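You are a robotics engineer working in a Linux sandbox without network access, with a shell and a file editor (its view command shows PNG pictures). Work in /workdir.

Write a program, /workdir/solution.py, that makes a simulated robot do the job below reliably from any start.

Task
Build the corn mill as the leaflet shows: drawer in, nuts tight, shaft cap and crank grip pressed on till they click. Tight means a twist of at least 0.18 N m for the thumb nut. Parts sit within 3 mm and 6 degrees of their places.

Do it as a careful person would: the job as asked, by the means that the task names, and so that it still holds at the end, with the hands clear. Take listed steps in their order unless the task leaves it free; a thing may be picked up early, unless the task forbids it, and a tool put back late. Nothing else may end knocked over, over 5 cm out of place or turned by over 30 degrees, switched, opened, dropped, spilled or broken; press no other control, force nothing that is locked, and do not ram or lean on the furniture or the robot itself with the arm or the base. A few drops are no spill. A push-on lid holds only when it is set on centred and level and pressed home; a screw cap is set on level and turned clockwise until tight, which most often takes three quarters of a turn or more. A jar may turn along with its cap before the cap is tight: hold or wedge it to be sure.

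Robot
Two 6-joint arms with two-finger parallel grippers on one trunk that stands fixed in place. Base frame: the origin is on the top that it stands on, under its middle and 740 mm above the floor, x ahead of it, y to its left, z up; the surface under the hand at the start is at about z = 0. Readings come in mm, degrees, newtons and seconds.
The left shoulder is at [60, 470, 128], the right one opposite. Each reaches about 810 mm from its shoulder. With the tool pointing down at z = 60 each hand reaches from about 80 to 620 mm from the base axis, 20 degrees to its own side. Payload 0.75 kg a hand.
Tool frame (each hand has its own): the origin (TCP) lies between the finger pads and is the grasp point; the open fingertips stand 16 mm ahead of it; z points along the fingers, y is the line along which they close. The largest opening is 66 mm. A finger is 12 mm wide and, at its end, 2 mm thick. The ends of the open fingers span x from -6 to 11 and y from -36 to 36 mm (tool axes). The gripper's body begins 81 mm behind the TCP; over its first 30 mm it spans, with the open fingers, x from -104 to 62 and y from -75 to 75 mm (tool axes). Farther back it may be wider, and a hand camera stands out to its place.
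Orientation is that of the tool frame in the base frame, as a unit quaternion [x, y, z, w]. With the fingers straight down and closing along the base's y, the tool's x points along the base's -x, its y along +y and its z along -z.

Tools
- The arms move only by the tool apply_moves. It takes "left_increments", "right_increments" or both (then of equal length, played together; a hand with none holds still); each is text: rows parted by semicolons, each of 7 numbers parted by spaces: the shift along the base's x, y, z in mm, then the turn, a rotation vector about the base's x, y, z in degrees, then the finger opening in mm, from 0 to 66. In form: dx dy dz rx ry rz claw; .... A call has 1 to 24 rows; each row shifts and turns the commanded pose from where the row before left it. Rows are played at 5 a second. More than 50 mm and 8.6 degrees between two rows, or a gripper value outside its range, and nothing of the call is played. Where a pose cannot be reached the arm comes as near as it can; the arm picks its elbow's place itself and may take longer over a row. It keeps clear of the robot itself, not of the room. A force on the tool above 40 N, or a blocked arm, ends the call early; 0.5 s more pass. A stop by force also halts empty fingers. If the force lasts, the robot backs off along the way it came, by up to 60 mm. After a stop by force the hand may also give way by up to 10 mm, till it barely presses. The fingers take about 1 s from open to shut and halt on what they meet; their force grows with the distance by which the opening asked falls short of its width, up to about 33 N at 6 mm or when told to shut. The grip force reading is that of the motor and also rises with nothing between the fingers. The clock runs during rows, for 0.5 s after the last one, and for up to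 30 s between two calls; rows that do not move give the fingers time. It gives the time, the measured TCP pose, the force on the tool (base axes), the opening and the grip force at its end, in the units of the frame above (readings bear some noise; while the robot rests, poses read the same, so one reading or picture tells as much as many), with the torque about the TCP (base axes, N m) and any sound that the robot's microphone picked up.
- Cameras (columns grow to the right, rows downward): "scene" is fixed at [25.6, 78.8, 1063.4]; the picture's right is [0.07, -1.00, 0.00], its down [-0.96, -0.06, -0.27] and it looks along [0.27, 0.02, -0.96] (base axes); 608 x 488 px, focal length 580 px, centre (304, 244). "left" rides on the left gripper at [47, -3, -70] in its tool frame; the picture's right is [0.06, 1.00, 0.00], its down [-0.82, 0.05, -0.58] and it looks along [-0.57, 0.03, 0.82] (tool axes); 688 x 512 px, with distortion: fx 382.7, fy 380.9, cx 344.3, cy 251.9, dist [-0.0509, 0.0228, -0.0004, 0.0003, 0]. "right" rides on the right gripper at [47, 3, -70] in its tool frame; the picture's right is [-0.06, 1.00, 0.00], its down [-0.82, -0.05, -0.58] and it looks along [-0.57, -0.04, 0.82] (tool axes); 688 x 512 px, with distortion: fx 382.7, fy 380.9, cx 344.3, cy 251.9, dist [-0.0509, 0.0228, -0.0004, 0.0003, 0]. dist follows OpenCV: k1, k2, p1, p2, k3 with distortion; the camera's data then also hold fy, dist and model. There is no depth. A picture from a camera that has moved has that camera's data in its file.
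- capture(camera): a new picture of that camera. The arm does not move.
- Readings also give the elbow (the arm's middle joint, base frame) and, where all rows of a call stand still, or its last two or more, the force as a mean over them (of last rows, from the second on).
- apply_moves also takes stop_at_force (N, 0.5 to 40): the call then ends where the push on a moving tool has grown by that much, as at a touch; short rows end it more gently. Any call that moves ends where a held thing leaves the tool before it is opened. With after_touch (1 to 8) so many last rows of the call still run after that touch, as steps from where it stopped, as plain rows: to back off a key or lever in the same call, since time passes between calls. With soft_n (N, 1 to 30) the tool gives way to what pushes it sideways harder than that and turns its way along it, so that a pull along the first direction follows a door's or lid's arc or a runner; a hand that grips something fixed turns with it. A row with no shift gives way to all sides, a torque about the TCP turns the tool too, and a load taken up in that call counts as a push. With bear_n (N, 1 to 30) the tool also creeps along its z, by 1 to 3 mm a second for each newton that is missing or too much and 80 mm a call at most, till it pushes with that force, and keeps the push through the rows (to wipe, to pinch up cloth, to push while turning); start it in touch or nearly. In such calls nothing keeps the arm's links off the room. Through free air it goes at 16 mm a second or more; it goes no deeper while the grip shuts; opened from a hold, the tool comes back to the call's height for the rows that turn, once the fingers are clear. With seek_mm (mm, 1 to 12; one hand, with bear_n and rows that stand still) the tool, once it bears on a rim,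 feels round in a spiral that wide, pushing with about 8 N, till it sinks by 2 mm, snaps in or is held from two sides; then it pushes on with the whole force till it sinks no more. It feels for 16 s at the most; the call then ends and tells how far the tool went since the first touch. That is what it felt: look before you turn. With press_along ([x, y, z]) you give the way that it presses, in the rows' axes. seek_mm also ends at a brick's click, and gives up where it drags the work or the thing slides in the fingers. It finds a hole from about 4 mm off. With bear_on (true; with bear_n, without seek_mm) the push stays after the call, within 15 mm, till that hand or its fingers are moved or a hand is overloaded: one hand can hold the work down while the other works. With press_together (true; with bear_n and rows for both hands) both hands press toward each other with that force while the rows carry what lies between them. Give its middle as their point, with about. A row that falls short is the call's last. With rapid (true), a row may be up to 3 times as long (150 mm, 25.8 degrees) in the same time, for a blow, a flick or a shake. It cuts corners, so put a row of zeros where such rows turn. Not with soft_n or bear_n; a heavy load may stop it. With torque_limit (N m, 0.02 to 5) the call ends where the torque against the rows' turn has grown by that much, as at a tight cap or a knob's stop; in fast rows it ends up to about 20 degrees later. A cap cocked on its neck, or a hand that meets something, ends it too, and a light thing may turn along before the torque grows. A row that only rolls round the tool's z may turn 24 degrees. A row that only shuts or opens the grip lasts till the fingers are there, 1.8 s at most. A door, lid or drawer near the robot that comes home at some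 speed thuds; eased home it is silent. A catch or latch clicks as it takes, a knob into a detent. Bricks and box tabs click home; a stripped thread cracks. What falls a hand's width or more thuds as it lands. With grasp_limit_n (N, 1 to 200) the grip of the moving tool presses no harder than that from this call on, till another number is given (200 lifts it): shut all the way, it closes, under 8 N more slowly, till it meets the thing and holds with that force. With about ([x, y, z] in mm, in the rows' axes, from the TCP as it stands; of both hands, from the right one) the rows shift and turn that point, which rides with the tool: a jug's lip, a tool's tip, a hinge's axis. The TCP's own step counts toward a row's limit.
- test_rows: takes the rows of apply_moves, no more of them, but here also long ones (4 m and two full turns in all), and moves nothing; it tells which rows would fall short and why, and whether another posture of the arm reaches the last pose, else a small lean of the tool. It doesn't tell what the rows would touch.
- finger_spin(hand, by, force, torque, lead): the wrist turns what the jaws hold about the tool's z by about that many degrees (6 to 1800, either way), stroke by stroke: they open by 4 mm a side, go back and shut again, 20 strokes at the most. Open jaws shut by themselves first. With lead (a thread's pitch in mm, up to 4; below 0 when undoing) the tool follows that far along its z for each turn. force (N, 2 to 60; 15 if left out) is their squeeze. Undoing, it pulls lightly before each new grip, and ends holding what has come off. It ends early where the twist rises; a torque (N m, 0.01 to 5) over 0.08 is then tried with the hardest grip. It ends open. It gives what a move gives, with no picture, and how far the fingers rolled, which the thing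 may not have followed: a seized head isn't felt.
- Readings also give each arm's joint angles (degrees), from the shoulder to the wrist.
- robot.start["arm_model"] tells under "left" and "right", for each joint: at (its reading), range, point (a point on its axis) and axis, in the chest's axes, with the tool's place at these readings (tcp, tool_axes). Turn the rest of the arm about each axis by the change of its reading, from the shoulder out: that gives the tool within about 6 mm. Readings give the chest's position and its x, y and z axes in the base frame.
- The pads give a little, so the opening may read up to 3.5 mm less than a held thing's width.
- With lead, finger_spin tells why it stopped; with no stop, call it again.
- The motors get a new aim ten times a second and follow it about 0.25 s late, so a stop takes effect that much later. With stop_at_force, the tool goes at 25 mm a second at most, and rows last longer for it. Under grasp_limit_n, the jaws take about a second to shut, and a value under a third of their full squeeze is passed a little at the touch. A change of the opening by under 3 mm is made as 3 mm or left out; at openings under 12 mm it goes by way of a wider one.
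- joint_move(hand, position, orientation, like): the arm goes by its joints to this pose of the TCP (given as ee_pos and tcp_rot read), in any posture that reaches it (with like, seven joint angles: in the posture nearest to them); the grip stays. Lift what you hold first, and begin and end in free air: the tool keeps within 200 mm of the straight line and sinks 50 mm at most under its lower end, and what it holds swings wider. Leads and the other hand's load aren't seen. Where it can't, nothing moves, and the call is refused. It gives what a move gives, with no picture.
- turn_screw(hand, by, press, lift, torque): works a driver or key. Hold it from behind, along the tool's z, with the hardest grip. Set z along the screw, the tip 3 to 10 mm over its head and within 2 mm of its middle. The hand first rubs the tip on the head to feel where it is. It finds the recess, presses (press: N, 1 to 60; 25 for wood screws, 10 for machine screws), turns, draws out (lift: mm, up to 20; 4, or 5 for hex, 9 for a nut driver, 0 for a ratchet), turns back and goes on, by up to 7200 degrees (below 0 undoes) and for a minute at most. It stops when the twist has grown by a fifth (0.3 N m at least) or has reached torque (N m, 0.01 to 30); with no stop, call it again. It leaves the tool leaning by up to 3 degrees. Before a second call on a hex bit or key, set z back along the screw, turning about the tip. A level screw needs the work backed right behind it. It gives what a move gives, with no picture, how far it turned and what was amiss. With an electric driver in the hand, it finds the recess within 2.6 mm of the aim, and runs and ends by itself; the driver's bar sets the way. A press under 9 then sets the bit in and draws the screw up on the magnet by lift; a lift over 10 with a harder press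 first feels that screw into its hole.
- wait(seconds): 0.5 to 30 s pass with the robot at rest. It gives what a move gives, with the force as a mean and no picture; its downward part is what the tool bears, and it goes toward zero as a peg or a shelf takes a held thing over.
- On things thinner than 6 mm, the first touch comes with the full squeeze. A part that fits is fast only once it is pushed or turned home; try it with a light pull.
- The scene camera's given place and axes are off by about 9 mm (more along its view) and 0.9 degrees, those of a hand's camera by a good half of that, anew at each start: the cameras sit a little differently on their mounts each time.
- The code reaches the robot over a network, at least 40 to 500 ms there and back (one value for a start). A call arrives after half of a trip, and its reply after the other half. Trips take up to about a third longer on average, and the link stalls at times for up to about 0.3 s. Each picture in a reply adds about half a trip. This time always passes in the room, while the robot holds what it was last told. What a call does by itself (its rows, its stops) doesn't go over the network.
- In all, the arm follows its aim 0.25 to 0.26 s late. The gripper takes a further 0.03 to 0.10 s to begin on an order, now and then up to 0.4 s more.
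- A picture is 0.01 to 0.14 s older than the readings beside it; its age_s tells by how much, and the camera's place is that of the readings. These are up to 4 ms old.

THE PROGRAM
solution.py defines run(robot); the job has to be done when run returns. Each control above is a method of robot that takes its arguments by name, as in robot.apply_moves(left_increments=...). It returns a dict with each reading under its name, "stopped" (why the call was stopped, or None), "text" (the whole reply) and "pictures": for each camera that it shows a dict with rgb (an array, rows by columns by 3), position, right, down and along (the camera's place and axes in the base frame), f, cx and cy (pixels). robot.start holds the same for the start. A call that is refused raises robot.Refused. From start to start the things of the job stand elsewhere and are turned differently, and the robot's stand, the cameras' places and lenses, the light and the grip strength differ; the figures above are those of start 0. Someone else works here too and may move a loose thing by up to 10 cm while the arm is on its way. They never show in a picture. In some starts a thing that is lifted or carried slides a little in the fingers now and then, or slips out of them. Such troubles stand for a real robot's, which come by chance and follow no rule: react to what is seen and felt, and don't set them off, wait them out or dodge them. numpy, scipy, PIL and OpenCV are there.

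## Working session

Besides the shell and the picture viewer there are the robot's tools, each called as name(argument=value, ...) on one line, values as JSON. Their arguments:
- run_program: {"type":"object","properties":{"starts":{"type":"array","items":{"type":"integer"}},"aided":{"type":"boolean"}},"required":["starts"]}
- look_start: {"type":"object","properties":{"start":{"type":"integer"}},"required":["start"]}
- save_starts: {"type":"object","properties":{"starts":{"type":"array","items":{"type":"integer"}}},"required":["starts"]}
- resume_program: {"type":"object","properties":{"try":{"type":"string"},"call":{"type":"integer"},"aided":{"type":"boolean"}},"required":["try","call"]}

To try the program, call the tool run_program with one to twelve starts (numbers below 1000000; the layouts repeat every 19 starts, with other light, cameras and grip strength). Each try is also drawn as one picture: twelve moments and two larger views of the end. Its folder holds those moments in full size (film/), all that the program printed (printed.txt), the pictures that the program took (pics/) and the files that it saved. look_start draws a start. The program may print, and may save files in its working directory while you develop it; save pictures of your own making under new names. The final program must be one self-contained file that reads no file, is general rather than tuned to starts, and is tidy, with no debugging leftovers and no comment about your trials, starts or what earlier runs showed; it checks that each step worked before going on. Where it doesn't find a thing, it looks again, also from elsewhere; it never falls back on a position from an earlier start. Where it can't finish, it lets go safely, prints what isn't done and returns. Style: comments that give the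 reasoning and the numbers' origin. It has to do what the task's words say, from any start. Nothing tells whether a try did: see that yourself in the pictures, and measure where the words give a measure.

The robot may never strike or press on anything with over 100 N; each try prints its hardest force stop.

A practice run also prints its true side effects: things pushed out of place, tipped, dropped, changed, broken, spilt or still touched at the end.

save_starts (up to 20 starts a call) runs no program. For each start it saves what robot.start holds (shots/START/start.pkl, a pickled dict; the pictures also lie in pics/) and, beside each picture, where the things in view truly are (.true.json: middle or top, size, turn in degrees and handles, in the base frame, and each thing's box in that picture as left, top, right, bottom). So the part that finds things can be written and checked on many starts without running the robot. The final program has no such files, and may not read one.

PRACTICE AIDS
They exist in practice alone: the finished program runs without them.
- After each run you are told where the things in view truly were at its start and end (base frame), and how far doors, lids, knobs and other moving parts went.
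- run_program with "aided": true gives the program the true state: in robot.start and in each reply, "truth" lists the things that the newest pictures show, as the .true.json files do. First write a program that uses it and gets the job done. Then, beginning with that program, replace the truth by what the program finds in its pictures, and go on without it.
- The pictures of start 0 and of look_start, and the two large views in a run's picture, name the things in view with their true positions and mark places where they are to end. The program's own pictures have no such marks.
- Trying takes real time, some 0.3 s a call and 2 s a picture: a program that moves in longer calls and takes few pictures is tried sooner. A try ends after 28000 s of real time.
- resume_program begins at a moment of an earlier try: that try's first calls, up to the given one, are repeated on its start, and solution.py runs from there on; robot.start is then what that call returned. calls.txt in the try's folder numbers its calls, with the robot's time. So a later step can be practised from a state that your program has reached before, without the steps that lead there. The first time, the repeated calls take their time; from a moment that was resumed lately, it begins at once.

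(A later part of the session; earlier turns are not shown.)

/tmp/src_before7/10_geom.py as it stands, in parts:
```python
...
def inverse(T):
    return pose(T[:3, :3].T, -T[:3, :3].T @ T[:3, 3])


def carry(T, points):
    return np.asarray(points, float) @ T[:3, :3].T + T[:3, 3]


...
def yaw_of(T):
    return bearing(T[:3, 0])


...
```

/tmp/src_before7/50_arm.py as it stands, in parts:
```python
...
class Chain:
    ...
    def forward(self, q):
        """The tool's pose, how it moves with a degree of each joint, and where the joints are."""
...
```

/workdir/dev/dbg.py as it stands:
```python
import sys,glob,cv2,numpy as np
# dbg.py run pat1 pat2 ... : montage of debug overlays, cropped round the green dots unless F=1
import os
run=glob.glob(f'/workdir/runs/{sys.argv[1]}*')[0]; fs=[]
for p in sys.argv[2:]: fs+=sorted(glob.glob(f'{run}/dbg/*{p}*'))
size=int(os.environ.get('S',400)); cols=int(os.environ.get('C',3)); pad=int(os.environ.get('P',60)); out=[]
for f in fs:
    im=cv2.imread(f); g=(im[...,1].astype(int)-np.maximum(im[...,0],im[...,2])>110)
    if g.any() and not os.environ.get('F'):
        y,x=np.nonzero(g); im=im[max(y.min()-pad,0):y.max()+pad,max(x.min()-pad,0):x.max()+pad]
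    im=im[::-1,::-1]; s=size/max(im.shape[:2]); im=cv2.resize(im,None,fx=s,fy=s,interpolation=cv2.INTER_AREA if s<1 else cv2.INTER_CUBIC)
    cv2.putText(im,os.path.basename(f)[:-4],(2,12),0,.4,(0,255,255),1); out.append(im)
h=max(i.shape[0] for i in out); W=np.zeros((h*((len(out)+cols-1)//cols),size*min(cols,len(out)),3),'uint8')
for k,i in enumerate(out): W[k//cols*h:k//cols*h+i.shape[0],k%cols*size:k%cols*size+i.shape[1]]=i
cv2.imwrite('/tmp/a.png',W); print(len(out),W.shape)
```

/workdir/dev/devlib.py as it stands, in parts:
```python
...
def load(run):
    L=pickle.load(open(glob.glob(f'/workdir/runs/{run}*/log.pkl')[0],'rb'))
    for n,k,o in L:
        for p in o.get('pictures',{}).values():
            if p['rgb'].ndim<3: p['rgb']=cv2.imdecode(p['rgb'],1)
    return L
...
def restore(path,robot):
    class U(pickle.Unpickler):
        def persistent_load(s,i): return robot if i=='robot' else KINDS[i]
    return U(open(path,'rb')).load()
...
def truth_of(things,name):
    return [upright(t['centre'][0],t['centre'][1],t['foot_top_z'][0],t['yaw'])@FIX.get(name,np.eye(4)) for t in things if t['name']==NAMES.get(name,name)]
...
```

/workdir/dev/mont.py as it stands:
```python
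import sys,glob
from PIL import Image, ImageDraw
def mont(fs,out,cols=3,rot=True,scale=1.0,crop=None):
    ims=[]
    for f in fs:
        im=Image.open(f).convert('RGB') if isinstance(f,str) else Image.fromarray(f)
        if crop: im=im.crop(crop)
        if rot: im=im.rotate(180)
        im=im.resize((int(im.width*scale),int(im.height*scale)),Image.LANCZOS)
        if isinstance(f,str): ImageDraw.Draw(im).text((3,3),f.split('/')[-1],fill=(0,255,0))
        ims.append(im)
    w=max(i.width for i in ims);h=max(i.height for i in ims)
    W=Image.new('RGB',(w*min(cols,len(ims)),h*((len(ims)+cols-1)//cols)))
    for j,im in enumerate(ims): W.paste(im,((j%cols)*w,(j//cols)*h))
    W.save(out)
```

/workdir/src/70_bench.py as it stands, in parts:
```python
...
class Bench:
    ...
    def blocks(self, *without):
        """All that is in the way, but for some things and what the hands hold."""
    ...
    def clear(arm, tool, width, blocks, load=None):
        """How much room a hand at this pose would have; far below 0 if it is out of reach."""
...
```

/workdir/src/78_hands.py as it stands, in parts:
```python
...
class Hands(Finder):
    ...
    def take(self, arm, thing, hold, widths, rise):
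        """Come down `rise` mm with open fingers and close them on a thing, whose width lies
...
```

View /workdir/runs/028_start54/film.png

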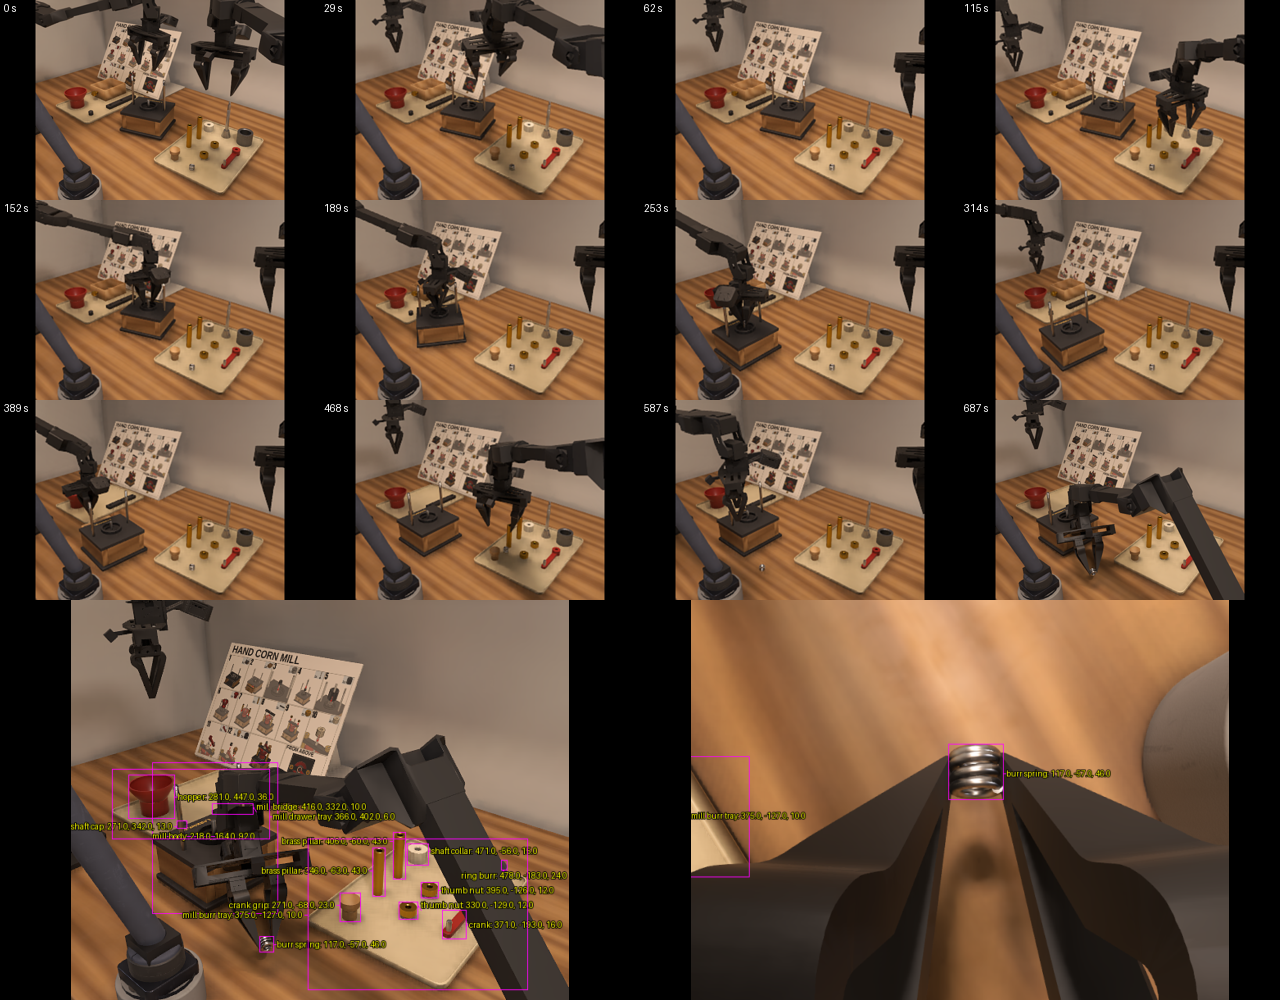

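```bash
cd /workdir; cat > /tmp/t1.py <<'E'
import sys; sys.path.insert(0,'/workdir/dev')
from devlib import *
L=load('028_start54')
class R: 
    start=L[0][2]; Refused=Exception
job=restore('runs/028_start54/state_298.pkl',R)
arm=job.right
print(job.mill.place)
for i in range(348,356):
    n,k,o=L[i]; 
    if 'right_ee_pos' not in o: continue
    arm.take(o); T=arm.tool
    print(i,n,o['stopped'] and o['stopped'][:60],T[:3,3].round(),'z',T[:3,2].round(2),'x',T[:3,0].round(2),arm.q.round(), arm.force)
    for s in (-1,1):
        for z in (184,150): print('   rod',s,z,carry(inverse(T),carry(job.mill.place,(s*ROD,0,z))).round())
    print('   joints',carry(inverse(T),arm.chain.forward(arm.q+arm.errors[:6])[2][2:]).round().tolist(), job.clear(arm,T,16,job.blocks(job.parts[1])))
print(L[350][1]); print(L[350][2]['text'][:900])
E
python3 /tmp/t1.py
```

```text
[[ -1.    -0.03   0.   212.6 ]
 [  0.03  -1.     0.   164.32]
 [  0.     0.     1.    -0.09]
 [  0.     0.     0.     1.  ]]
348 apply_moves None [144. -17.  18.] z [-0.59  0.33 -0.74] x [ 0.64 -0.36 -0.68] [  62.   31.   98.   52.   60. -118.] [-1.2 -3.4  2.7]
   rod -1 184 [ -95. -219. -139.]
   rod -1 150 [ -72. -219. -114.]
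   rod 1 184 [-171. -165.  -69.]
   rod 1 150 [-148. -165.  -44.]
   joints [[-123.0, 232.0, -343.0], [-40.0, 77.0, -248.0], [2.0, -0.0, -200.0], [1.0, -0.0, -96.0]] 5.753189110357015
349 apply_moves None [143. -19.  38.] z [-0.6   0.31 -0.74] x [ 0.64 -0.37 -0.68] [  62.   29.   98.   50.   63. -114.] [-0.5  0.4 -7.6]
   rod -1 184 [ -83. -219. -127.]
   rod -1 150 [ -60. -219. -102.]
   rod 1 184 [-159. -166.  -56.]
   rod 1 150 [-136. -166.  -31.]
   joints [[-112.0, 244.0, -332.0], [-36.0, 81.0, -244.0], [2.0, -0.0, -200.0], [1.0, -0.0, -96.0]] 26.10250895613858
350 apply_moves stopped in row 24 (right hand): the force on the tool passed [121. -49.  49.] z [-0.34 -0.5  -0.79] x [-0.26 -0.76  0.59] [ 76.  44.  64.  14. 106.   8.] [-2.5 -4.3  0.3]
   rod -1 184 [-121.  -31. -265.]
   rod -1 150 [-141.  -35. -238.]
   rod 1 184 [ -93.   75. -227.]
   rod 1 150 [-113.   71. -200.]
   joints [[286.0, -41.0, -113.0], [96.0, -14.0, -171.0], [2.0, -0.0, -200.0], [1.0, -0.0, -96.0]] 15.268222864400101
351 wait None [118. -46.  46.] z [-0.36 -0.47 -0.8 ] x [-0.22 -0.79  0.57] [ 75.  43.  65.  16. 104.   5.] [ 4.1 12.1 -0.2]
   rod -1 184 [-121.  -32. -265.]
   rod -1 150 [-141.  -39. -238.]
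   rod 1 184 [ -98.   74. -225.]
   rod 1 150 [-117.   68. -197.]
   joints [[290.0, -25.0, -123.0], [98.0, -9.0, -175.0], [2.0, -0.0, -200.0], [1.0, -0.0, -96.0]] 12.585580673737283
352 apply_moves stopped in row 3 (right hand): the force on the tool passed  [121. -49.  47.] z [-0.33 -0.5  -0.8 ] x [-0.27 -0.76  0.59] [ 76.  44.  64.  14. 105.   9.] [-3.6 -8.8  1.7]
   rod -1 184 [-121.  -31. -265.]
   rod -1 150 [-141.  -35. -238.]
   rod 1 184 [ -92.   75. -228.]
   rod 1 150 [-112.   71. -201.]
   joints [[286.0, -43.0, -115.0], [96.0, -15.0, -172.0], [2.0, -0.0, -200.0], [1.0, -0.0, -96.0]] 15.237398674381822
353 wait None [122. -49.  47.] z [-0.33 -0.51 -0.8 ] x [-0.27 -0.76  0.59] [ 76.  44.  64.  14. 106.   9.] [0.5 3.6 0.5]
   rod -1 184 [-120.  -32. -266.]
   rod -1 150 [-140.  -36. -238.]
   rod 1 184 [ -91.   74. -229.]
   rod 1 150 [-112.   70. -202.]
   joints [[286.0, -41.0, -113.0], [96.0, -14.0, -171.0], [2.0, -0.0, -200.0], [1.0, -0.0, -96.0]] 15.608887772126877
354 apply_moves stopped in row 3 (right hand): the force on the tool passed  [116. -48.  50.] z [-0.31 -0.52 -0.79] x [-0.35 -0.71  0.61] [ 77.  45.  63.  13. 107.  15.] [0.3 3.7 0.3]
   rod -1 184 [-123.  -33. -265.]
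   rod -1 150 [-143.  -34. -238.]
   rod 1 184 [ -84.   71. -230.]
   rod 1 150 [-105.   70. -203.]
   joints [[277.0, -73.0, -106.0], [93.0, -25.0, -169.0], [2.0, -0.0, -200.0], [1.0, -0.0, -96.0]] 15.71482639974002
355 wait None [116. -48.  50.] z [-0.31 -0.52 -0.79] x [-0.35 -0.71  0.61] [ 77.  45.  63.  13. 107.  15.] [0.1 2.  1.6]
   rod -1 184 [-123.  -33. -265.]
   rod -1 150 [-143.  -34. -238.]
   rod 1 184 [ -84.   71. -230.]
   rod 1 150 [-105.   70. -203.]
   joints [[277.0, -72.0, -106.0], [93.0, -24.0, -169.0], [2.0, -0.0, -200.0], [1.0, -0.0, -96.0]] 15.680568333736403
{'right_increments': '-0.128 -0.152 -0.100 -0.393 0.204 -0.138 0.000;-0.369 -0.440 -0.288 -1.145 0.577 -0.403 0.000;-0.591 -0.704 -0.461 -1.858 0.882 -0.657 0.000;-0.793 -0.945 -0.619 -2.538 1.100 -0.907 0.000;-0.974 -1.161 -0.760 -3.188 1.221 -1.154 0.000;-1.135 -1.353 -0.886 -3.803 1.237 -1.403 0.000;-1.276 -1.521 -0.996 -4.374 1.145 -1.652 0.000;-1.397 -1.665 -1.090 -4.890 0.949 -1.901 0.000;-1.498 -1.785 -1.169 -5.338 0.658 -2.147 0.000;-1.578 -1.881 -1.232 -5.703 0.285 -2.384 0.000;-1.639 -1.953 -1.279 -5.975 -0.152 -2.608 0.000;-1.679 -2.001 -1.310 -6.143 -0.632 -2.809 0.000;-1.699 -2.025 -1.326 -6.204 -1.131 -2.981 0.000;-1.699 -2.025 -1.326 -6.155 -1.622 -3.116 0.000;-1.679 -2.001 -1.310 -6.002 -2.081 -3.204 0.000;-1.639 -1.953 -1.279 -5.750 -2.482 -3.241 0.000;-1.578 -1.881 -1.232 -5.412 -2.804 -3.220 0.000;-1.498 -1.785 -1.169 -5.001 -3.027 -3.137 0.000;-1.397 -1.665 -1.090 -4.530 -3.138 -2.991 0.000;-1.276 -1.521 -0.996 -4.012 -3.124 -2.782 0.000;-1.135 -1.353 -0.886 -3.460 -2.980 -2.510 0.000;-0.974 -1.161 -0.760 -2.882 -2.704 -2.177 0.000;-0.793 -0.945 -0.619 -2.284 -2.299 -1.786 0.000;-0.591 -0.704 -0.461 -1.666 -1.771 -1.339 0.000'}
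time_s: 676.9
left_ee_pos: [250.8, 345.4, 286.7]
left_tcp_rot: [0.227, 0.973, -0.042, 0.007]
left_force: [0.5, -1.0, -1.0]
left_wrist_torque: [-0.04, -0.14, 0.03]
left_grip_width: 66.0
left_gripper_force: 0.0
left_joint angles: [29.3, -25.2, 0.0, 103.4, 4.4, 99.6, 3.8]
left_elbow: [-3.9, 505.9, 424.8]
right_ee_pos: [121.3, -45.3, 49.2]
right_tcp_rot: [-0.522, 0.793, -0.102, -0.296]
right_force: [-2.5, -4.3, 0.3]
right_wrist_torque: [1.63, -0.68, -0.4]
right_grip_width: 15.1
right_gripper_force: 27.0
right_joint angles: [75.5, 43.9, 0.0, 64.3, 14.1, 105.7, 8.5]
right_elbow: [123.0, -227.0, 303.0]
right joints allow a turn about the tool's z of: [170.0, -180.0]
chest position: [-0.1, -0.1, 128.1]
chest axes: [[1.0, 0.0, 0.0001], [0.0, 1.0, 0.0], [-0.0001, 0.0, 1.0]]
stops so far: 1, the hardest at 40 N
stopped in row 24 (right hand): the force on the tool passed its limit at 40 N (the read
```

```bash
cd /workdir; awk '$1>=680 && $1<=770' runs/028_start50/notes.txt | cut -c1-170; echo; awk '$1>=690 && $1<=785' runs/028_start51/notes.txt | cut -c1-170; grep -c "bridge sticks" runs/02[4-7]*/notes.txt | grep -v ":0"; grep -l "STEP 9" runs/02[4-8]*/notes.txt | wc -l
```

```text
683 mill 0.92 206 [0.2 0.3 -0.4 0.1 -0.2 0.0]
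683 fitted pillar 0.84 83 [0.3 0.1 0.3 -0.2 0.3 -0.0]
684 TRUE brass pillar [-58.4 -1.0 115.0] [76.0, 154.0] yaw 9.00 tilt 0
684 TRUE brass pillar [59.0 0.7 115.0] [76.0, 154.0] yaw -157.00 tilt 0
684 == STATE 8 set the second pillar on 684 t 1279.10
684 ## STEP 9 set the bridge on
689 sight bridge 1.00 217 [1.8 0.2 0.2 -0.0 -0.0 -0.2] 0.99
701 mill 0.99 73 [0.0 0.1 -0.0 -0.0 0.0 0.0]
701 held bridge 0.94 221 23.80 [0.0 -0.0 0.3 -0.1 -0.8 -0.1]
705 over [-0.4 -0.1 -0.3 -0.2 0.2 0.1]
710 gate 216.00 [0.0 0.0] -0.42 [6.5 -13.2 1.9]
712 mill 0.97 60 [-0.1 -0.1 0.3 -0.0 0.0 0.0]
712 held bridge 0.93 212 23.80 [-0.2 0.0 0.2 -0.1 0.1 0.0]
713 over [0.3 0.4 -0.1 0.0 -0.0 -0.1]
718 gate 184.00 [0.0 0.0] -2.24 [2.3 -3.2 2.1]
722 seat 10.79 [-0.5 0.5 20.3]
726 mill 0.95 68 [-0.1 0.3 -0.4 0.0 0.0 -0.1]
726 fitted bridge 0.93 187 [-0.4 0.5 9.2 -0.2 -0.9 0.1]
728 mill 0.83 128 [0.1 -0.8 -0.1 -0.1 0.1 -0.1]
728 fitted bridge 0.89 125 [-0.1 -0.6 9.0 0.1 -0.5 0.3]
730 mill 0.95 170 [-0.1 -0.4 0.3 -0.1 0.0 -0.0]
730 fitted bridge 0.84 118 [0.3 0.2 9.1 0.3 -0.3 0.1]
732 mill 0.89 155 [-0.4 0.4 -0.2 0.1 0.0 -0.1]
732 fitted bridge 0.87 120 [-1.1 -0.1 10.5 -0.1 0.1 -0.1]
732 TROUBLE the bridge sticks above its seat
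735 sight bridge 0.97 200 [-0.9 0.8 0.1 0.0 -0.2 0.2] 0.78
746 ## DROP bridge left [236.0 157.0 246.0] [229.0 162.0 189.0] tilt 10
746 TROUBLE the bridge slipped out of the left hand
746 == STATE lost 746 t 1381.40
751 detect bridge False [-2, 405, 28, 87] [-4, 405, 29, 89] [-10, 426, 33, 89]
757 detect bridge True
765 detect bridge False [-30, 550, -46, 89] [-31, 540, -46, 89] [-34, 551, -47, 90]
769 detect bridge False [-4, -27, -44, 89] [-11, -4, -45, 89] [-12, 8, -45, 89]

691 sight bridge 0.96 235 [-0.6 -0.4 -0.3 0.0 0.1 -0.1] 0.96
701 mill 1.00 58 [-0.1 -0.1 -0.0 -0.0 -0.0 -0.0]
701 held bridge 0.99 253 23.70 [-0.1 -0.0 0.6 0.0 -0.7 0.1]
706 over [0.3 0.1 -0.4 0.1 -0.1 -0.1]
711 gate 216.00 [0.0 0.0] 0.30 [5.5 -10.1 -1.2]
713 held bridge 0.98 247 23.70 [-0.3 -0.0 0.3 0.2 -0.0 0.0]
717 over [-0.4 0.3 -1.0 0.1 0.1 -0.1]
721 gate 184.00 [0.0 0.0] -0.65 [1.4 -3.3 2.5]
725 seat 11.63 [3.1 -4.7 18.2]
729 mill 0.89 47 [0.2 -0.2 -0.0 0.0 -0.0 -0.1]
729 fitted bridge 0.95 201 [0.3 0.8 9.4 -1.0 -0.3 -0.3]
731 mill 0.94 182 [0.7 0.2 -0.1 -0.0 -0.0 0.0]
731 fitted bridge 0.92 137 [0.8 0.1 9.0 -0.8 0.0 -0.3]
733 mill 0.84 134 [0.1 -0.6 -0.2 -0.1 0.1 0.1]
733 fitted bridge 0.97 141 [0.6 1.4 11.1 0.0 -0.1 -0.4]
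735 mill 0.86 156 [0.7 0.2 0.1 -0.0 -0.0 -0.0]
735 fitted bridge 0.84 126 [-0.6 -0.1 8.8 -0.4 -0.7 -0.0]
735 TROUBLE the bridge sticks above its seat
737 sight bridge 0.87 189 [-0.1 0.4 0.3 0.1 0.0 -0.5] 0.93
748 mill 1.00 61 [0.1 -0.1 -0.2 -0.0 0.0 -0.0]
748 held bridge 0.96 243 23.70 [0.1 0.0 -0.9 -0.1 -0.8 0.0]
750 over [0.4 0.1 0.6 0.0 0.0 -0.0]
756 gate 216.00 [0.0 0.0] 0.01 [6.3 -10.0 2.5]
758 held bridge 0.98 244 23.70 [0.1 -0.0 -0.4 0.1 0.1 0.0]
762 over [0.0 -0.4 -0.3 -0.2 -0.1 0.1]
766 gate 184.00 [0.0 0.0] 0.84 [1.8 -1.7 1.8]
771 seat -0.96 [3.3 -5.1 4.0]
775 mill 0.98 46 [-0.1 0.1 -0.0 -0.0 -0.0 -0.1]
775 fitted bridge 0.97 202 [-0.2 0.4 -1.3 -0.0 -0.2 -0.1]
776 TRUE mill bridge [-0.5 -0.1 160.0] [154.0, 166.0] yaw -91.00 tilt 0
776 == STATE 9 set the bridge on 776 t 1217.90
776 ## STEP 10 tighten the first nut
780 sight thumb nut 0.71 67 [-1.3 -1.5 -0.2 0.0 0.0 0.0] 0.79
runs/025_start37/notes.txt:1
14
```

```bash
cd /workdir; grep -B14 -A14 "bridge sticks" runs/025_start37/notes.txt | cut -c1-150; for f in runs/02[4-8]*/notes.txt; do awk '/STEP 9/{p=1} /STEP 10/{p=0} p&&/ seat /{printf "%s ", $0}' $f; done; S=800 C=2 P=60 python3 dev/dbg.py 028_start50 0728_*bridge 0732_*bridge
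```

```text
582 TRUE brass pillar [-57.5 0.7 115.0] [76.0, 154.0] yaw -11.00 tilt 0
582 TRUE brass pillar [59.2 0.6 115.0] [76.0, 154.0] yaw -158.00 tilt 0
582 == STATE 8 set the second pillar on 582 t 824.50
582 ## STEP 9 set the bridge on
587 sight bridge 0.99 224 [-1.4 0.6 -0.1 0.0 0.0 -0.1]
599 mill 1.00 64 [0.0 0.0 -0.1 -0.0 0.0 -0.0]
599 held bridge 0.90 228 23.90 [-0.5 0.0 0.3 0.0 -0.9 0.1]
602 over [0.0 -0.3 -0.4 0.1 0.1 0.2]
606 gate 216.00 [0.0 0.0] 0.26 [1.0 -1.6 2.5]
608 mill 1.00 43 [-0.0 0.1 0.0 -0.0 0.0 -0.0]
608 held bridge 0.95 233 23.90 [0.1 0.0 0.2 -0.1 -0.2 0.0]
615 over [0.2 0.0 0.8 -0.0 -0.2 -0.0]
622 gate 184.00 [0.0 0.0] -0.55 [0.5 -0.5 3.2]
626 seat 11.41 [1.8 -0.6 17.3]
626 TROUBLE the bridge sticks 11 mm above its seat
630 held bridge 1.00 246 23.90 [-0.3 0.0 0.1 -0.0 -0.0 0.0]
635 put -0.72 [-0.3 -0.3 14.9]
640 sight bridge 1.00 231 [-0.6 0.4 -0.1 -0.0 -0.0 0.1]
650 mill 1.00 63 [0.0 -0.0 -0.1 -0.0 0.0 0.1]
650 held bridge 0.93 231 23.90 [-0.4 0.1 0.2 -0.0 -0.6 -0.1]
655 over [0.1 0.4 0.2 0.1 -0.1 0.1]
660 gate 216.00 [0.0 0.0] 0.51 [6.2 -12.0 3.3]
662 mill 1.00 46 [-0.0 0.1 0.1 -0.0 0.0 0.0]
662 held bridge 0.93 224 23.90 [-0.6 0.0 0.1 -0.0 0.2 0.0]
665 over [-0.2 0.1 0.0 -0.1 -0.0 0.1]
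670 gate 184.00 [0.0 0.0] -0.86 [0.1 -1.7 3.7]
676 seat -0.48 [0.5 -1.9 5.8]
680 mill 1.00 56 [-0.1 0.1 0.1 0.0 -0.0 -0.0]
680 fitted bridge 0.98 195 [-0.6 0.6 -1.5 -0.1 -0.6 0.1]
626 seat 11.41 [1.8 -0.6 17.3] 676 seat -0.48 [0.5 -1.9 5.8] 582 seat -0.43 [1.1 -4.9 6.3] 541 seat -0.47 [1.0 -2.6 2.6] 546 seat -0.38 [0.9 -1.7 6.3] 612 seat 0.45 [0.1 -2.6 2.8] 578 seat -0.07 [0.5 -0.4 2.5] 613 seat -0.50 [2.5 -1.5 2.4] 614 seat 0.67 [-0.5 -1.0 3.2] 572 seat 4.30 [0.7 -1.5 16.0] 731 seat -0.98 [-2.6 5.4 0.9] 722 seat 10.79 [-0.5 0.5 20.3] 725 seat 11.63 [3.1 -4.7 18.2] 771 seat -0.96 [3.3 -5.1 4.0] 725 seat 0.92 [0.7 -0.3 1.9] 858 seat -0.60 [0.5 -0.8 3.2] 2 (569, 1600, 3)
```

View /tmp/a.png

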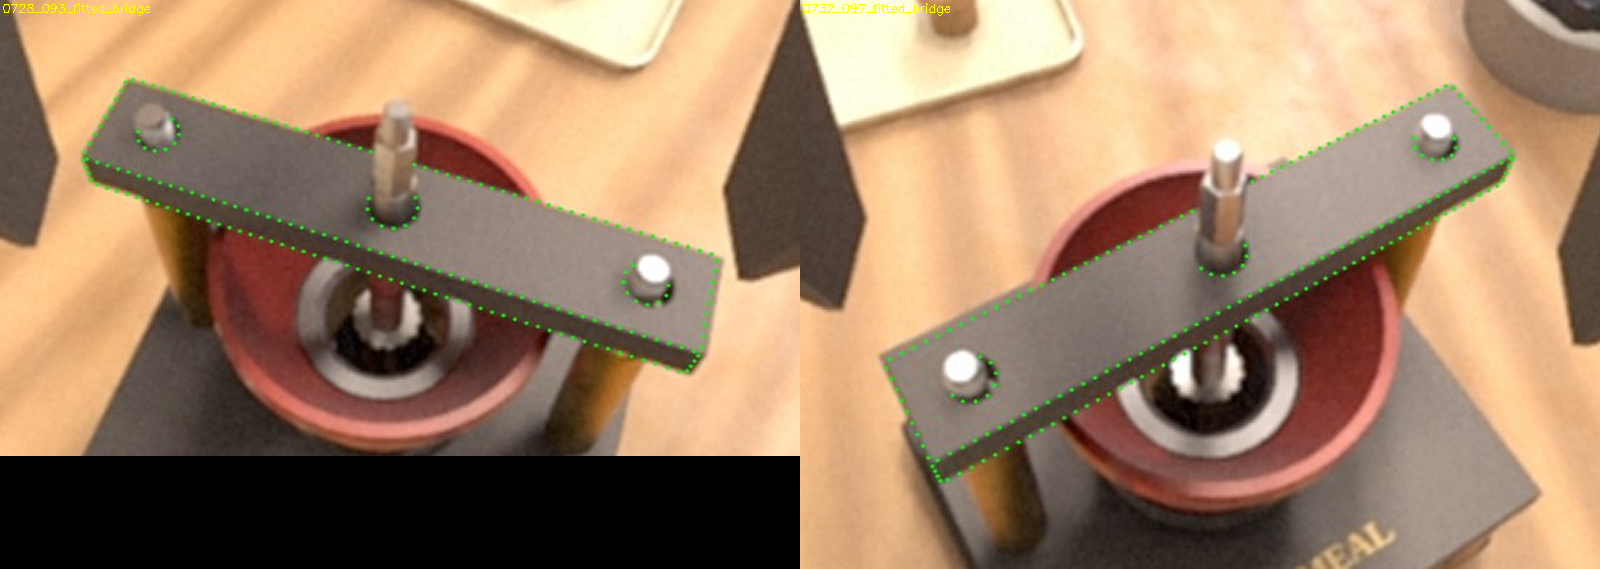

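```bash
cd /workdir; awk '$1>=755' runs/028_start52/notes.txt | cut -c1-170; awk '$1>=245 && $1<=275' runs/028_start52/notes.txt | cut -c1-170;
```

```text
755 sight thumb nut 0.79 76 [-4.2 -3.2 0.2 -0.0 -0.0 -0.0] 0.39
765 ## DROP thumb nut left [117.0 2.0 209.0] [162.0 -5.0 8.0] tilt 180
765 TROUBLE the thumb nut slipped out of the left hand
765 == STATE lost 765 t 1201.90
771 detect thumb nut False [16, 159, -7, 0] [10, 158, -7, 6] [7, 149, -10, 92]
777 detect thumb nut True [-6, 157, -5, 1] [-9, 158, -4, 0] [-18, 147, 0, 89]
783 detect thumb nut False [18, 160, -5, 0] [14, 159, -4, 18] [9, 153, -11, 80]
789 detect thumb nut True [-8, 157, -4, 0] [-10, 157, -6, 1] [-15, 147, 0, 89]
795 detect thumb nut False [4, 157, -5, 0] [2, 145, 2, 89] [1, 151, -4, 89]
800 detect thumb nut True [-2, 157, -4, 0] [-14, 147, -2, 89] [-15, 161, 7, 89]
802 sight thumb nut 0.54 53 [-1.2 -0.2 -0.1 0.0 0.0 0.0] 0.71
813 mill 0.94 196 [-0.5 -0.6 -0.3 -0.1 -0.0 -0.1]
813 held thumb nut 0.73 60 23.80 [-2.0 -0.0 -0.0 -0.4 -0.8 0.0]
816 over [-0.0 -0.1 -0.0 -0.1 -0.0 0.0]
821 gate 184.00 [0.0 0.0] -1.96 [0.7 0.3 3.4]
822 seat -2.17 [6.9 -11.9 4.2]
826 mill 0.96 181 [-0.1 -0.4 -0.2 -0.1 0.0 -0.2]
826 fitted thumb nut 0.64 62 [0.2 0.2 -0.3 0.0 0.8 -0.0]
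832 mill 0.94 187 [-0.1 -0.1 -0.4 -0.1 -0.1 -0.1]
838 aim [-1.0 0.4 -2.3 0.3 0.3 0.0] [175.3 176.8] -10.13
840 stroke -166.10 False 23.80
844 mill 0.96 193 [-0.1 -0.4 -0.1 -0.1 -0.1 -0.1]
850 aim [-0.9 0.3 0.9 0.0 0.1 0.0] [175.3 176.6] -10.12
852 TROUBLE the fingers did not close on the thumb nut
861 mill 0.17 32 [-28.7 -2.3 0.0 0.0 -0.0 5.8]
861 TROUBLE the mill is not where it was
865 spot mill 0.97 210
867 spot mill 0.94 203
867 gold 0.00
869 spot mill 1.00 179
869 gold -0.25
871 mill 0.91 191 [1.0 0.6 0.5 -0.1 0.1 -0.0]
873 mill 0.90 170 [-0.9 -0.4 0.2 -0.0 0.2 0.0]
875 mill 0.91 145 [-0.2 -0.1 -0.3 -0.1 -0.0 -0.0]
879 mill 0.92 182 [-1.1 -0.4 0.2 0.0 0.1 0.0]
884 aim [-0.3 -0.4 -0.3 0.5 0.4 0.0] [198.3 181.4] 151.12
886 TROUBLE the fingers did not close on the thumb nut
893 mill 0.91 180 [-1.2 -0.2 0.1 -0.0 0.1 -0.1]
897 aim [0.5 -0.3 1.4 0.4 0.6 0.0] [198.0 181.5] 150.98
899 TROUBLE the fingers did not close on the thumb nut
906 mill 0.91 179 [-0.5 -0.2 0.4 -0.1 0.1 -0.0]
911 aim [0.2 -0.6 1.2 0.1 0.4 0.0] [198.3 181.4] 151.05
913 TROUBLE the fingers did not close on the thumb nut
913 EXC devlib.Trouble: the fingers did not close on the thumb nut
245 ## DROP burr shaft right [465.0 -120.0 228.0] [464.0 -124.0 67.0] tilt 0
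245 TROUBLE the burr shaft slipped out of the right hand
245 == STATE lost 245 t 405.30
249 detect burr shaft False [33, 462, -121, 0] [-18, 315, -198, 95] [-20, 501, -212, 95]
256 detect burr shaft True [29, 462, -122, 0] [-12, 468, -153, 95] [-13, 488, -102, 95]
258 sight burr shaft 0.66 83 [-1.1 -0.0 0.0 -0.1 -0.0 -0.0] 1.00
267 stopped stopped in row 5 (right hand): the held thing left the tool; the commanded pose is now the measured one 0.00 [12.5 11.2 6.2]
268 TROUBLE the burr shaft slipped out of the right hand
268 == STATE lost 268 t 405.30
272 detect burr shaft False [33, 459, -124, 0] [-16, 454, -29, 95] [-20, 388, -216, 95]
```

```bash
cd /workdir; cat > /tmp/t1.py <<'E'
import sys; sys.path.insert(0,'/workdir/dev')
from devlib import *
L=load('028_start52')
for i in list(range(836,862))+list(range(883,890)):
    n,k,o=L[i]
    if 'left_ee_pos' not in o: print(i,n); continue
    B=truth_of(o.get('truth',[]),'mill body')
    print(i,n,np.round(o['left_ee_pos'],1),np.round(o['left_joint angles'][-1]),o['left_grip_width'],o['left_gripper_force'],o['left_force'],o['left_wrist_torque'],(k.get('left_increments') or '')[-7:], o['stopped'], o.get('heard'), B and (B[0][:2,3].round(),round(yaw_of(B[0]))))
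E
python3 /tmp/t1.py; S=600 C=3 F=1 python3 dev/dbg.py 028_start52 0832_*mill 0844_*mill 0861_*mill 0869_*spot 0879_*mill 0893_*mill
```

```text
836 apply_moves [234.9 162.1 193.6] 166.0 35.8 0.0 [5.2, -10.6, 3.2] [0.35, 0.04, 0.03]  35.000 None None (array([180., 178.]), -10)
837 apply_moves [234.8 161.8 193.2] 166.0 35.8 0.1 [5.2, -10.6, 3.0] [0.33, 0.06, 0.0]  35.000 None None (array([180., 178.]), -10)
838 apply_moves [234.4 161.9 190. ] 166.0 35.8 0.1 [0.5, -0.7, 4.5] [0.36, 0.06, -0.03]  35.000 None None (array([180., 178.]), -10)
839 apply_moves [235.2 162.4 190.2] 166.0 24.5 32.6 [0.7, -0.8, 5.3] [0.19, 0.16, 0.03] 0 0.000 None None (array([180., 178.]), -10)
840 apply_moves [235.  162.2 188. ] -166.0 23.8 32.9 [-5.0, 7.5, 0.2] [-0.46, -0.01, 0.04] 0 0.000 None None (array([180., 178.]), -10)
841 apply_moves [235.1 162.3 187.9] -166.0 23.8 32.7 [3.2, -6.9, 7.3] [0.54, -0.13, 0.03] 1 0.000 None None (array([180., 178.]), -10)
842 apply_moves [235.1 161.7 186.9] -167.0 34.7 0.0 [3.3, -6.8, 3.3] [0.33, 0.06, 0.0]  35.000 None None (array([180., 178.]), -10)
843 apply_moves [235.2 161.2 184.6] -110.0 34.7 0.1 [6.5, -10.1, 1.9] [0.27, 0.11, -0.05]  35.000 None None (array([180., 178.]), -10)
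844 capture
845 apply_moves [241.9 175.4 191.6] 163.0 34.7 0.0 [-3.4, 18.3, 10.4] [-0.16, -0.05, -0.64]  35.000 None None (array([212., 171.]), -32)
846 apply_moves [238.6 172.3 192.6] 163.0 34.9 0.6 [-7.5, 23.6, 6.4] [-0.7, 0.02, -0.43]  35.000 None None (array([209., 169.]), -31)
847 apply_moves [237.2 168.3 193.1] 163.0 34.9 0.8 [-8.9, 26.0, 9.1] [0.17, 0.09, -0.58]  35.000 None None (array([208., 167.]), -30)
848 apply_moves [235.6 164.3 193.7] 164.0 34.9 0.5 [-8.2, 25.6, 9.4] [0.39, 0.24, -0.53]  35.000 None None (array([206., 165.]), -30)
849 apply_moves [234.7 162.1 193.5] 165.0 34.9 0.7 [-9.4, 25.7, 9.8] [0.33, 0.2, -0.53]  35.000 None None (array([206., 163.]), -30)
850 apply_moves [234.3 161.6 193.5] 165.0 34.9 0.7 [-7.9, 24.1, 9.9] [0.34, 0.21, -0.51]  35.000 None None (array([206., 163.]), -30)
851 apply_moves [231.  156.6 193.7] 167.0 0.0 26.3 [-9.0, 20.5, 8.4] [-0.26, 0.2, -0.3] 0 0.000 None None (array([212., 163.]), -30)
852 apply_moves [239.4 160.6 189. ] 167.0 34.6 0.0 [-2.2, 15.7, 5.4] [0.32, 0.23, -0.2]  35.000 None None (array([196., 168.]), -28)
853 apply_moves [234.3 148.7 213.1] 168.0 34.9 0.0 [0.8, -0.4, -5.7] [-0.23, -0.25, 0.02]  35.000 None None (array([204., 181.]), -29)
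854 apply_moves [237.1 142.7 230.3] 168.0 34.9 0.0 [-3.3, 6.2, -6.3] [-0.21, -0.25, 0.0]  35.000 None None (array([204., 181.]), -29)
855 apply_moves [236.5 146.5 228.2] 45.0 34.9 0.1 [6.3, -9.7, 4.1] [0.22, 0.25, 0.06]  35.000 None None (array([204., 181.]), -29)
856 apply_moves [232.8 157.3 228.1] -106.0 34.9 0.0 [-2.8, 5.0, -3.4] [-0.08, -0.22, 0.02]  35.000 None None (array([204., 181.]), -29)
857 apply_moves [233.  157.2 228.3] -108.0 34.9 0.1 [-1.4, 2.6, -1.7] [-0.07, -0.1, -0.03]  35.000 None None (array([204., 181.]), -29)
858 apply_moves [236.8 157.7 209.8] -110.0 34.9 0.0 [0.4, -0.3, 2.5] [-0.31, -0.05, 0.02]  35.000 None None (array([204., 181.]), -29)
859 apply_moves [236.2 159.6 205.7] -110.0 35.1 0.5 [3.6, -6.6, 12.6] [0.07, 0.22, -0.01]  35.000 None None (array([204., 181.]), -29)
860 apply_moves [236.2 159.6 205.7] -110.0 35.3 0.2 [4.0, -6.5, 11.9] [0.09, 0.17, -0.01]  35.000 None None (array([204., 181.]), -29)
861 capture
883 apply_moves [149.9 202.7 191.6] 166.0 34.9 0.1 [3.5, -7.8, 3.6] [0.26, 0.2, 0.02]  35.000 None None (array([204., 181.]), -29)
884 apply_moves [149.7 202.5 192.1] 166.0 34.9 0.1 [2.8, -8.3, 3.0] [0.28, 0.21, 0.02]  35.000 None None (array([204., 181.]), -29)
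885 apply_moves [150.4 202.8 192.1] 166.0 7.4 33.0 [3.3, -7.0, 1.1] [0.37, 0.15, 0.0] 0 0.000 None None (array([204., 181.]), -29)
886 apply_moves [150.1 202.3 192.1] 166.0 35.3 0.0 [2.8, -8.8, 3.5] [0.32, -0.04, 0.02]  35.000 None None (array([204., 181.]), -29)
887 apply_moves [150.1 203.4 220.5] 166.0 35.3 0.0 [1.5, -1.0, -7.0] [-0.3, 0.02, 0.01]  35.000 None None (array([204., 181.]), -29)
888 apply_moves [150.2 200.9 228.7] 29.0 35.3 0.0 [1.6, -7.2, 3.1] [0.01, 0.13, -0.01]  35.000 None None (array([204., 181.]), -29)
889 apply_moves [150.3 201.2 229. ] 24.0 35.3 0.0 [2.3, -7.9, 5.1] [0.3, 0.06, 0.03]  35.000 None None (array([204., 181.]), -29)
6 (894, 1800, 3)
```

View /tmp/a.png

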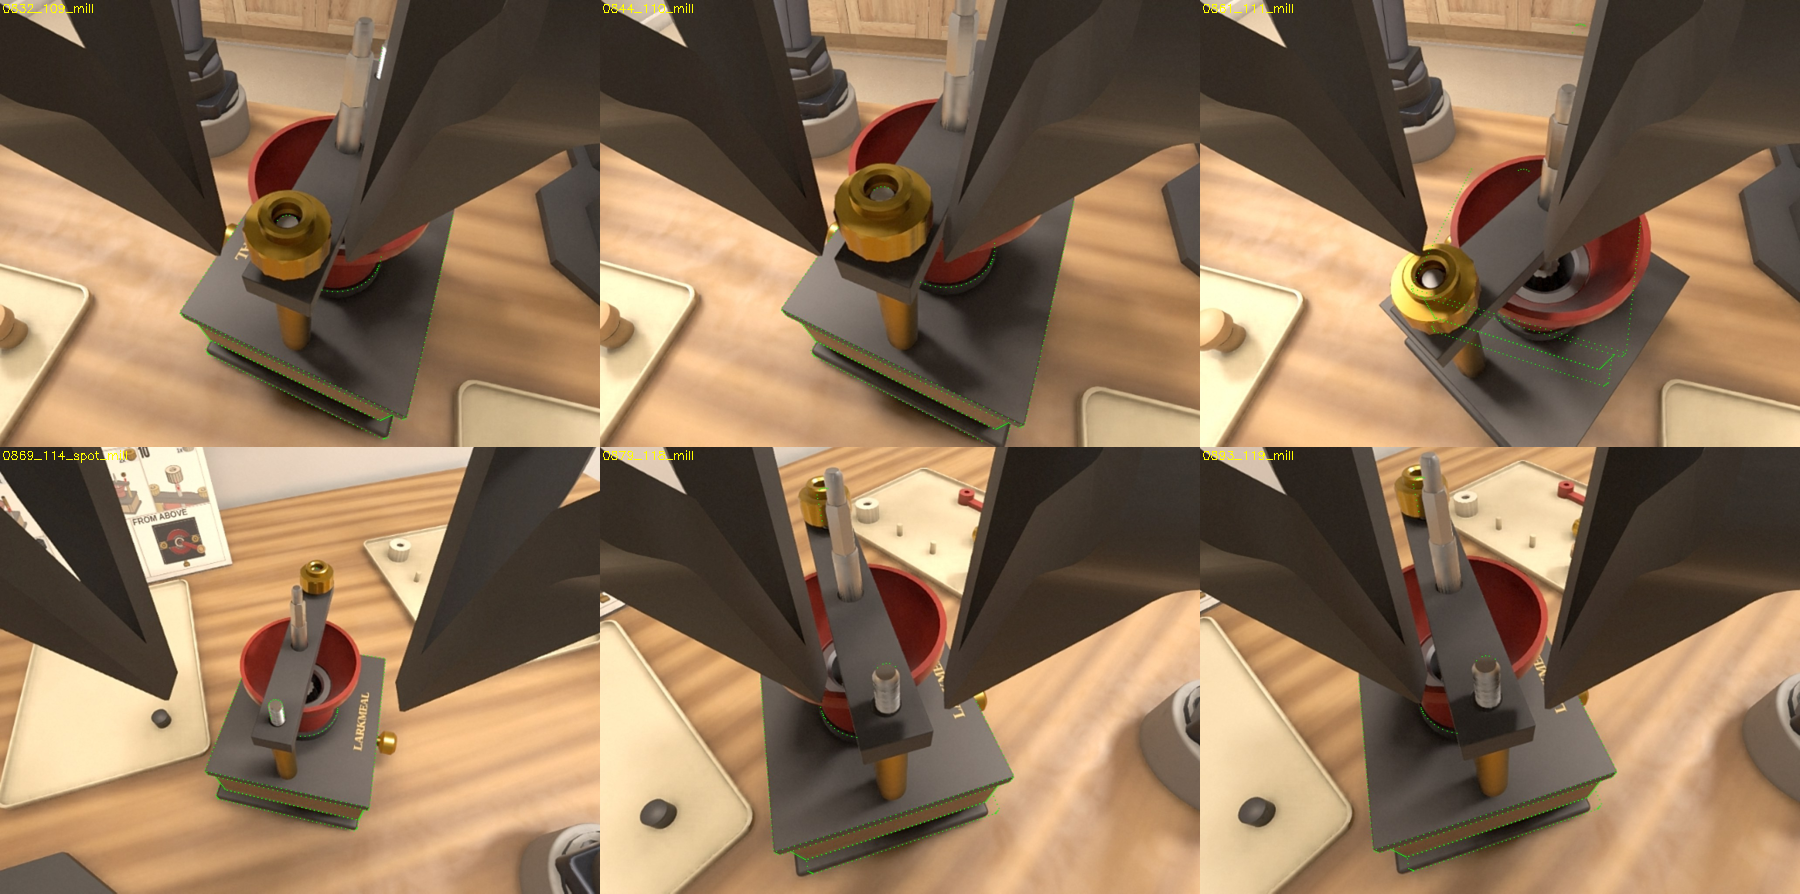

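```bash
cd /workdir; grep -h "TRUE" runs/028_start5[13]/notes.txt | grep -v "tilt 0" | cut -c1-120; grep "TRUE\|righting" runs/028_start53/notes.txt | cut -c1-110 | sed -n '1,30p'; S=330 C=5 P=40 python3 dev/dbg.py 028_start53 "047*ring" "048*ring" "049*ring" "050*ring" "051*ring" "036*ring" "103*nut" "104*nut" "105*nut"; ls dev; ls /workdir
```

```text
307 TRUE burr spring [-0.5 -0.1 83.0] [76.0, 90.0] yaw 155.00 tilt 180
348 TRUE burr spring [0.3 0.0 83.0] [76.0, 90.0] yaw -33.00 tilt 180
567 TRUE ring burr [0.3 0.0 96.0] [76.0, 116.0] yaw -29.00 tilt 180
1228 TRUE thumb nut [-58.0 -0.1 174.0] [166.0, 182.0] yaw -33.00 tilt 180
1308 TRUE shaft collar [0.3 0.0 177.0] [166.0, 188.0] yaw -132.00 tilt 180
1363 TRUE crank [32.0 -18.3 199.0] [186.0, 212.0] yaw 60.00 tilt 1
1490 TRUE crank grip [65.4 -44.5 212.0] [193.0, 231.0] yaw -38.00 tilt 2
1508 TRUE crank [32.1 -19.3 199.0] [185.0, 213.0] yaw 60.00 tilt 2
188 TRUE meal drawer [-0.8 -18.2 38.0] [13.0, 62.0] yaw 0.00 tilt 0
236 righting spring right 62.27 [15.6] [90.8 35.0 53.0 2.8]
273 righting spring right 61.62 [15.6] [89.4 35.0 53.0 1.4]
348 TRUE burr spring [0.3 0.0 83.0] [76.0, 90.0] yaw -33.00 tilt 180
435 TRUE burr shaft [0.3 0.0 153.0] [90.0, 216.0] yaw -31.00 tilt 0
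481 righting ring burr right 73.85 [47.6] [90.0 35.0 47.0 8.0]
567 TRUE ring burr [0.3 0.0 96.0] [76.0, 116.0] yaw -29.00 tilt 180
662 TRUE hopper [-0.9 1.9 118.0] [86.0, 150.0] yaw -23.00 tilt 0
743 TRUE brass pillar [181.0 -241.2 43.0] [4.0, 82.0] yaw -83.00 tilt 0
743 TRUE brass pillar [57.5 -0.0 115.0] [76.0, 154.0] yaw -160.00 tilt 0
804 TRUE brass pillar [-58.0 -0.1 115.0] [76.0, 154.0] yaw -6.00 tilt 0
804 TRUE brass pillar [57.5 1.0 115.0] [76.0, 154.0] yaw -158.00 tilt 0
863 TRUE mill bridge [-0.8 0.9 160.0] [154.0, 166.0] yaw -89.00 tilt 0
1014 TRUE thumb nut [177.9 -307.3 12.0] [4.0, 20.0] yaw -80.00 tilt 0
1014 TRUE thumb nut [58.0 0.0 174.0] [166.0, 182.0] yaw 154.00 tilt 0
1228 TRUE thumb nut [-58.0 -0.1 174.0] [166.0, 182.0] yaw -33.00 tilt 180
1228 TRUE thumb nut [57.5 -0.0 174.0] [166.0, 182.0] yaw 155.00 tilt 0
1308 TRUE shaft collar [0.3 0.0 177.0] [166.0, 188.0] yaw -132.00 tilt 180
1363 TRUE crank [32.0 -18.3 199.0] [186.0, 212.0] yaw 60.00 tilt 1
1398 TRUE shaft cap [0.3 0.0 215.0] [206.0, 223.0] yaw -119.00 tilt 0
1417 righting crank grip right 68.73 [30.0] [90.0 25.0 53.0 12.0]
1490 TRUE crank grip [65.4 -44.5 212.0] [193.0, 231.0] yaw -38.00 tilt 2
1508 TRUE crank [32.1 -19.3 199.0] [185.0, 213.0] yaw 60.00 tilt 2
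1513 TRUE meal drawer [-1.2 -18.2 38.0] [13.0, 62.0] yaw 0.00 tilt 0
11 (990, 1650, 3)
__pycache__
all.py
bench.pkl
bench.py
blind.py
blind2.py
body.py
body2.py
build.py
dbg.py
devlib.py
devsol.py
drops.py
ed.py
fake.py
h.py
kfit.py
kin.py
lag.py
lib.py
map.py
mkbench.py
mont.py
parts.py
parts2.py
raw.py
rep.py
slips.py
sounds.py
steps.py
sv.py
tf.py
dev
pics
runs
shots
solution.py
src
start0
```

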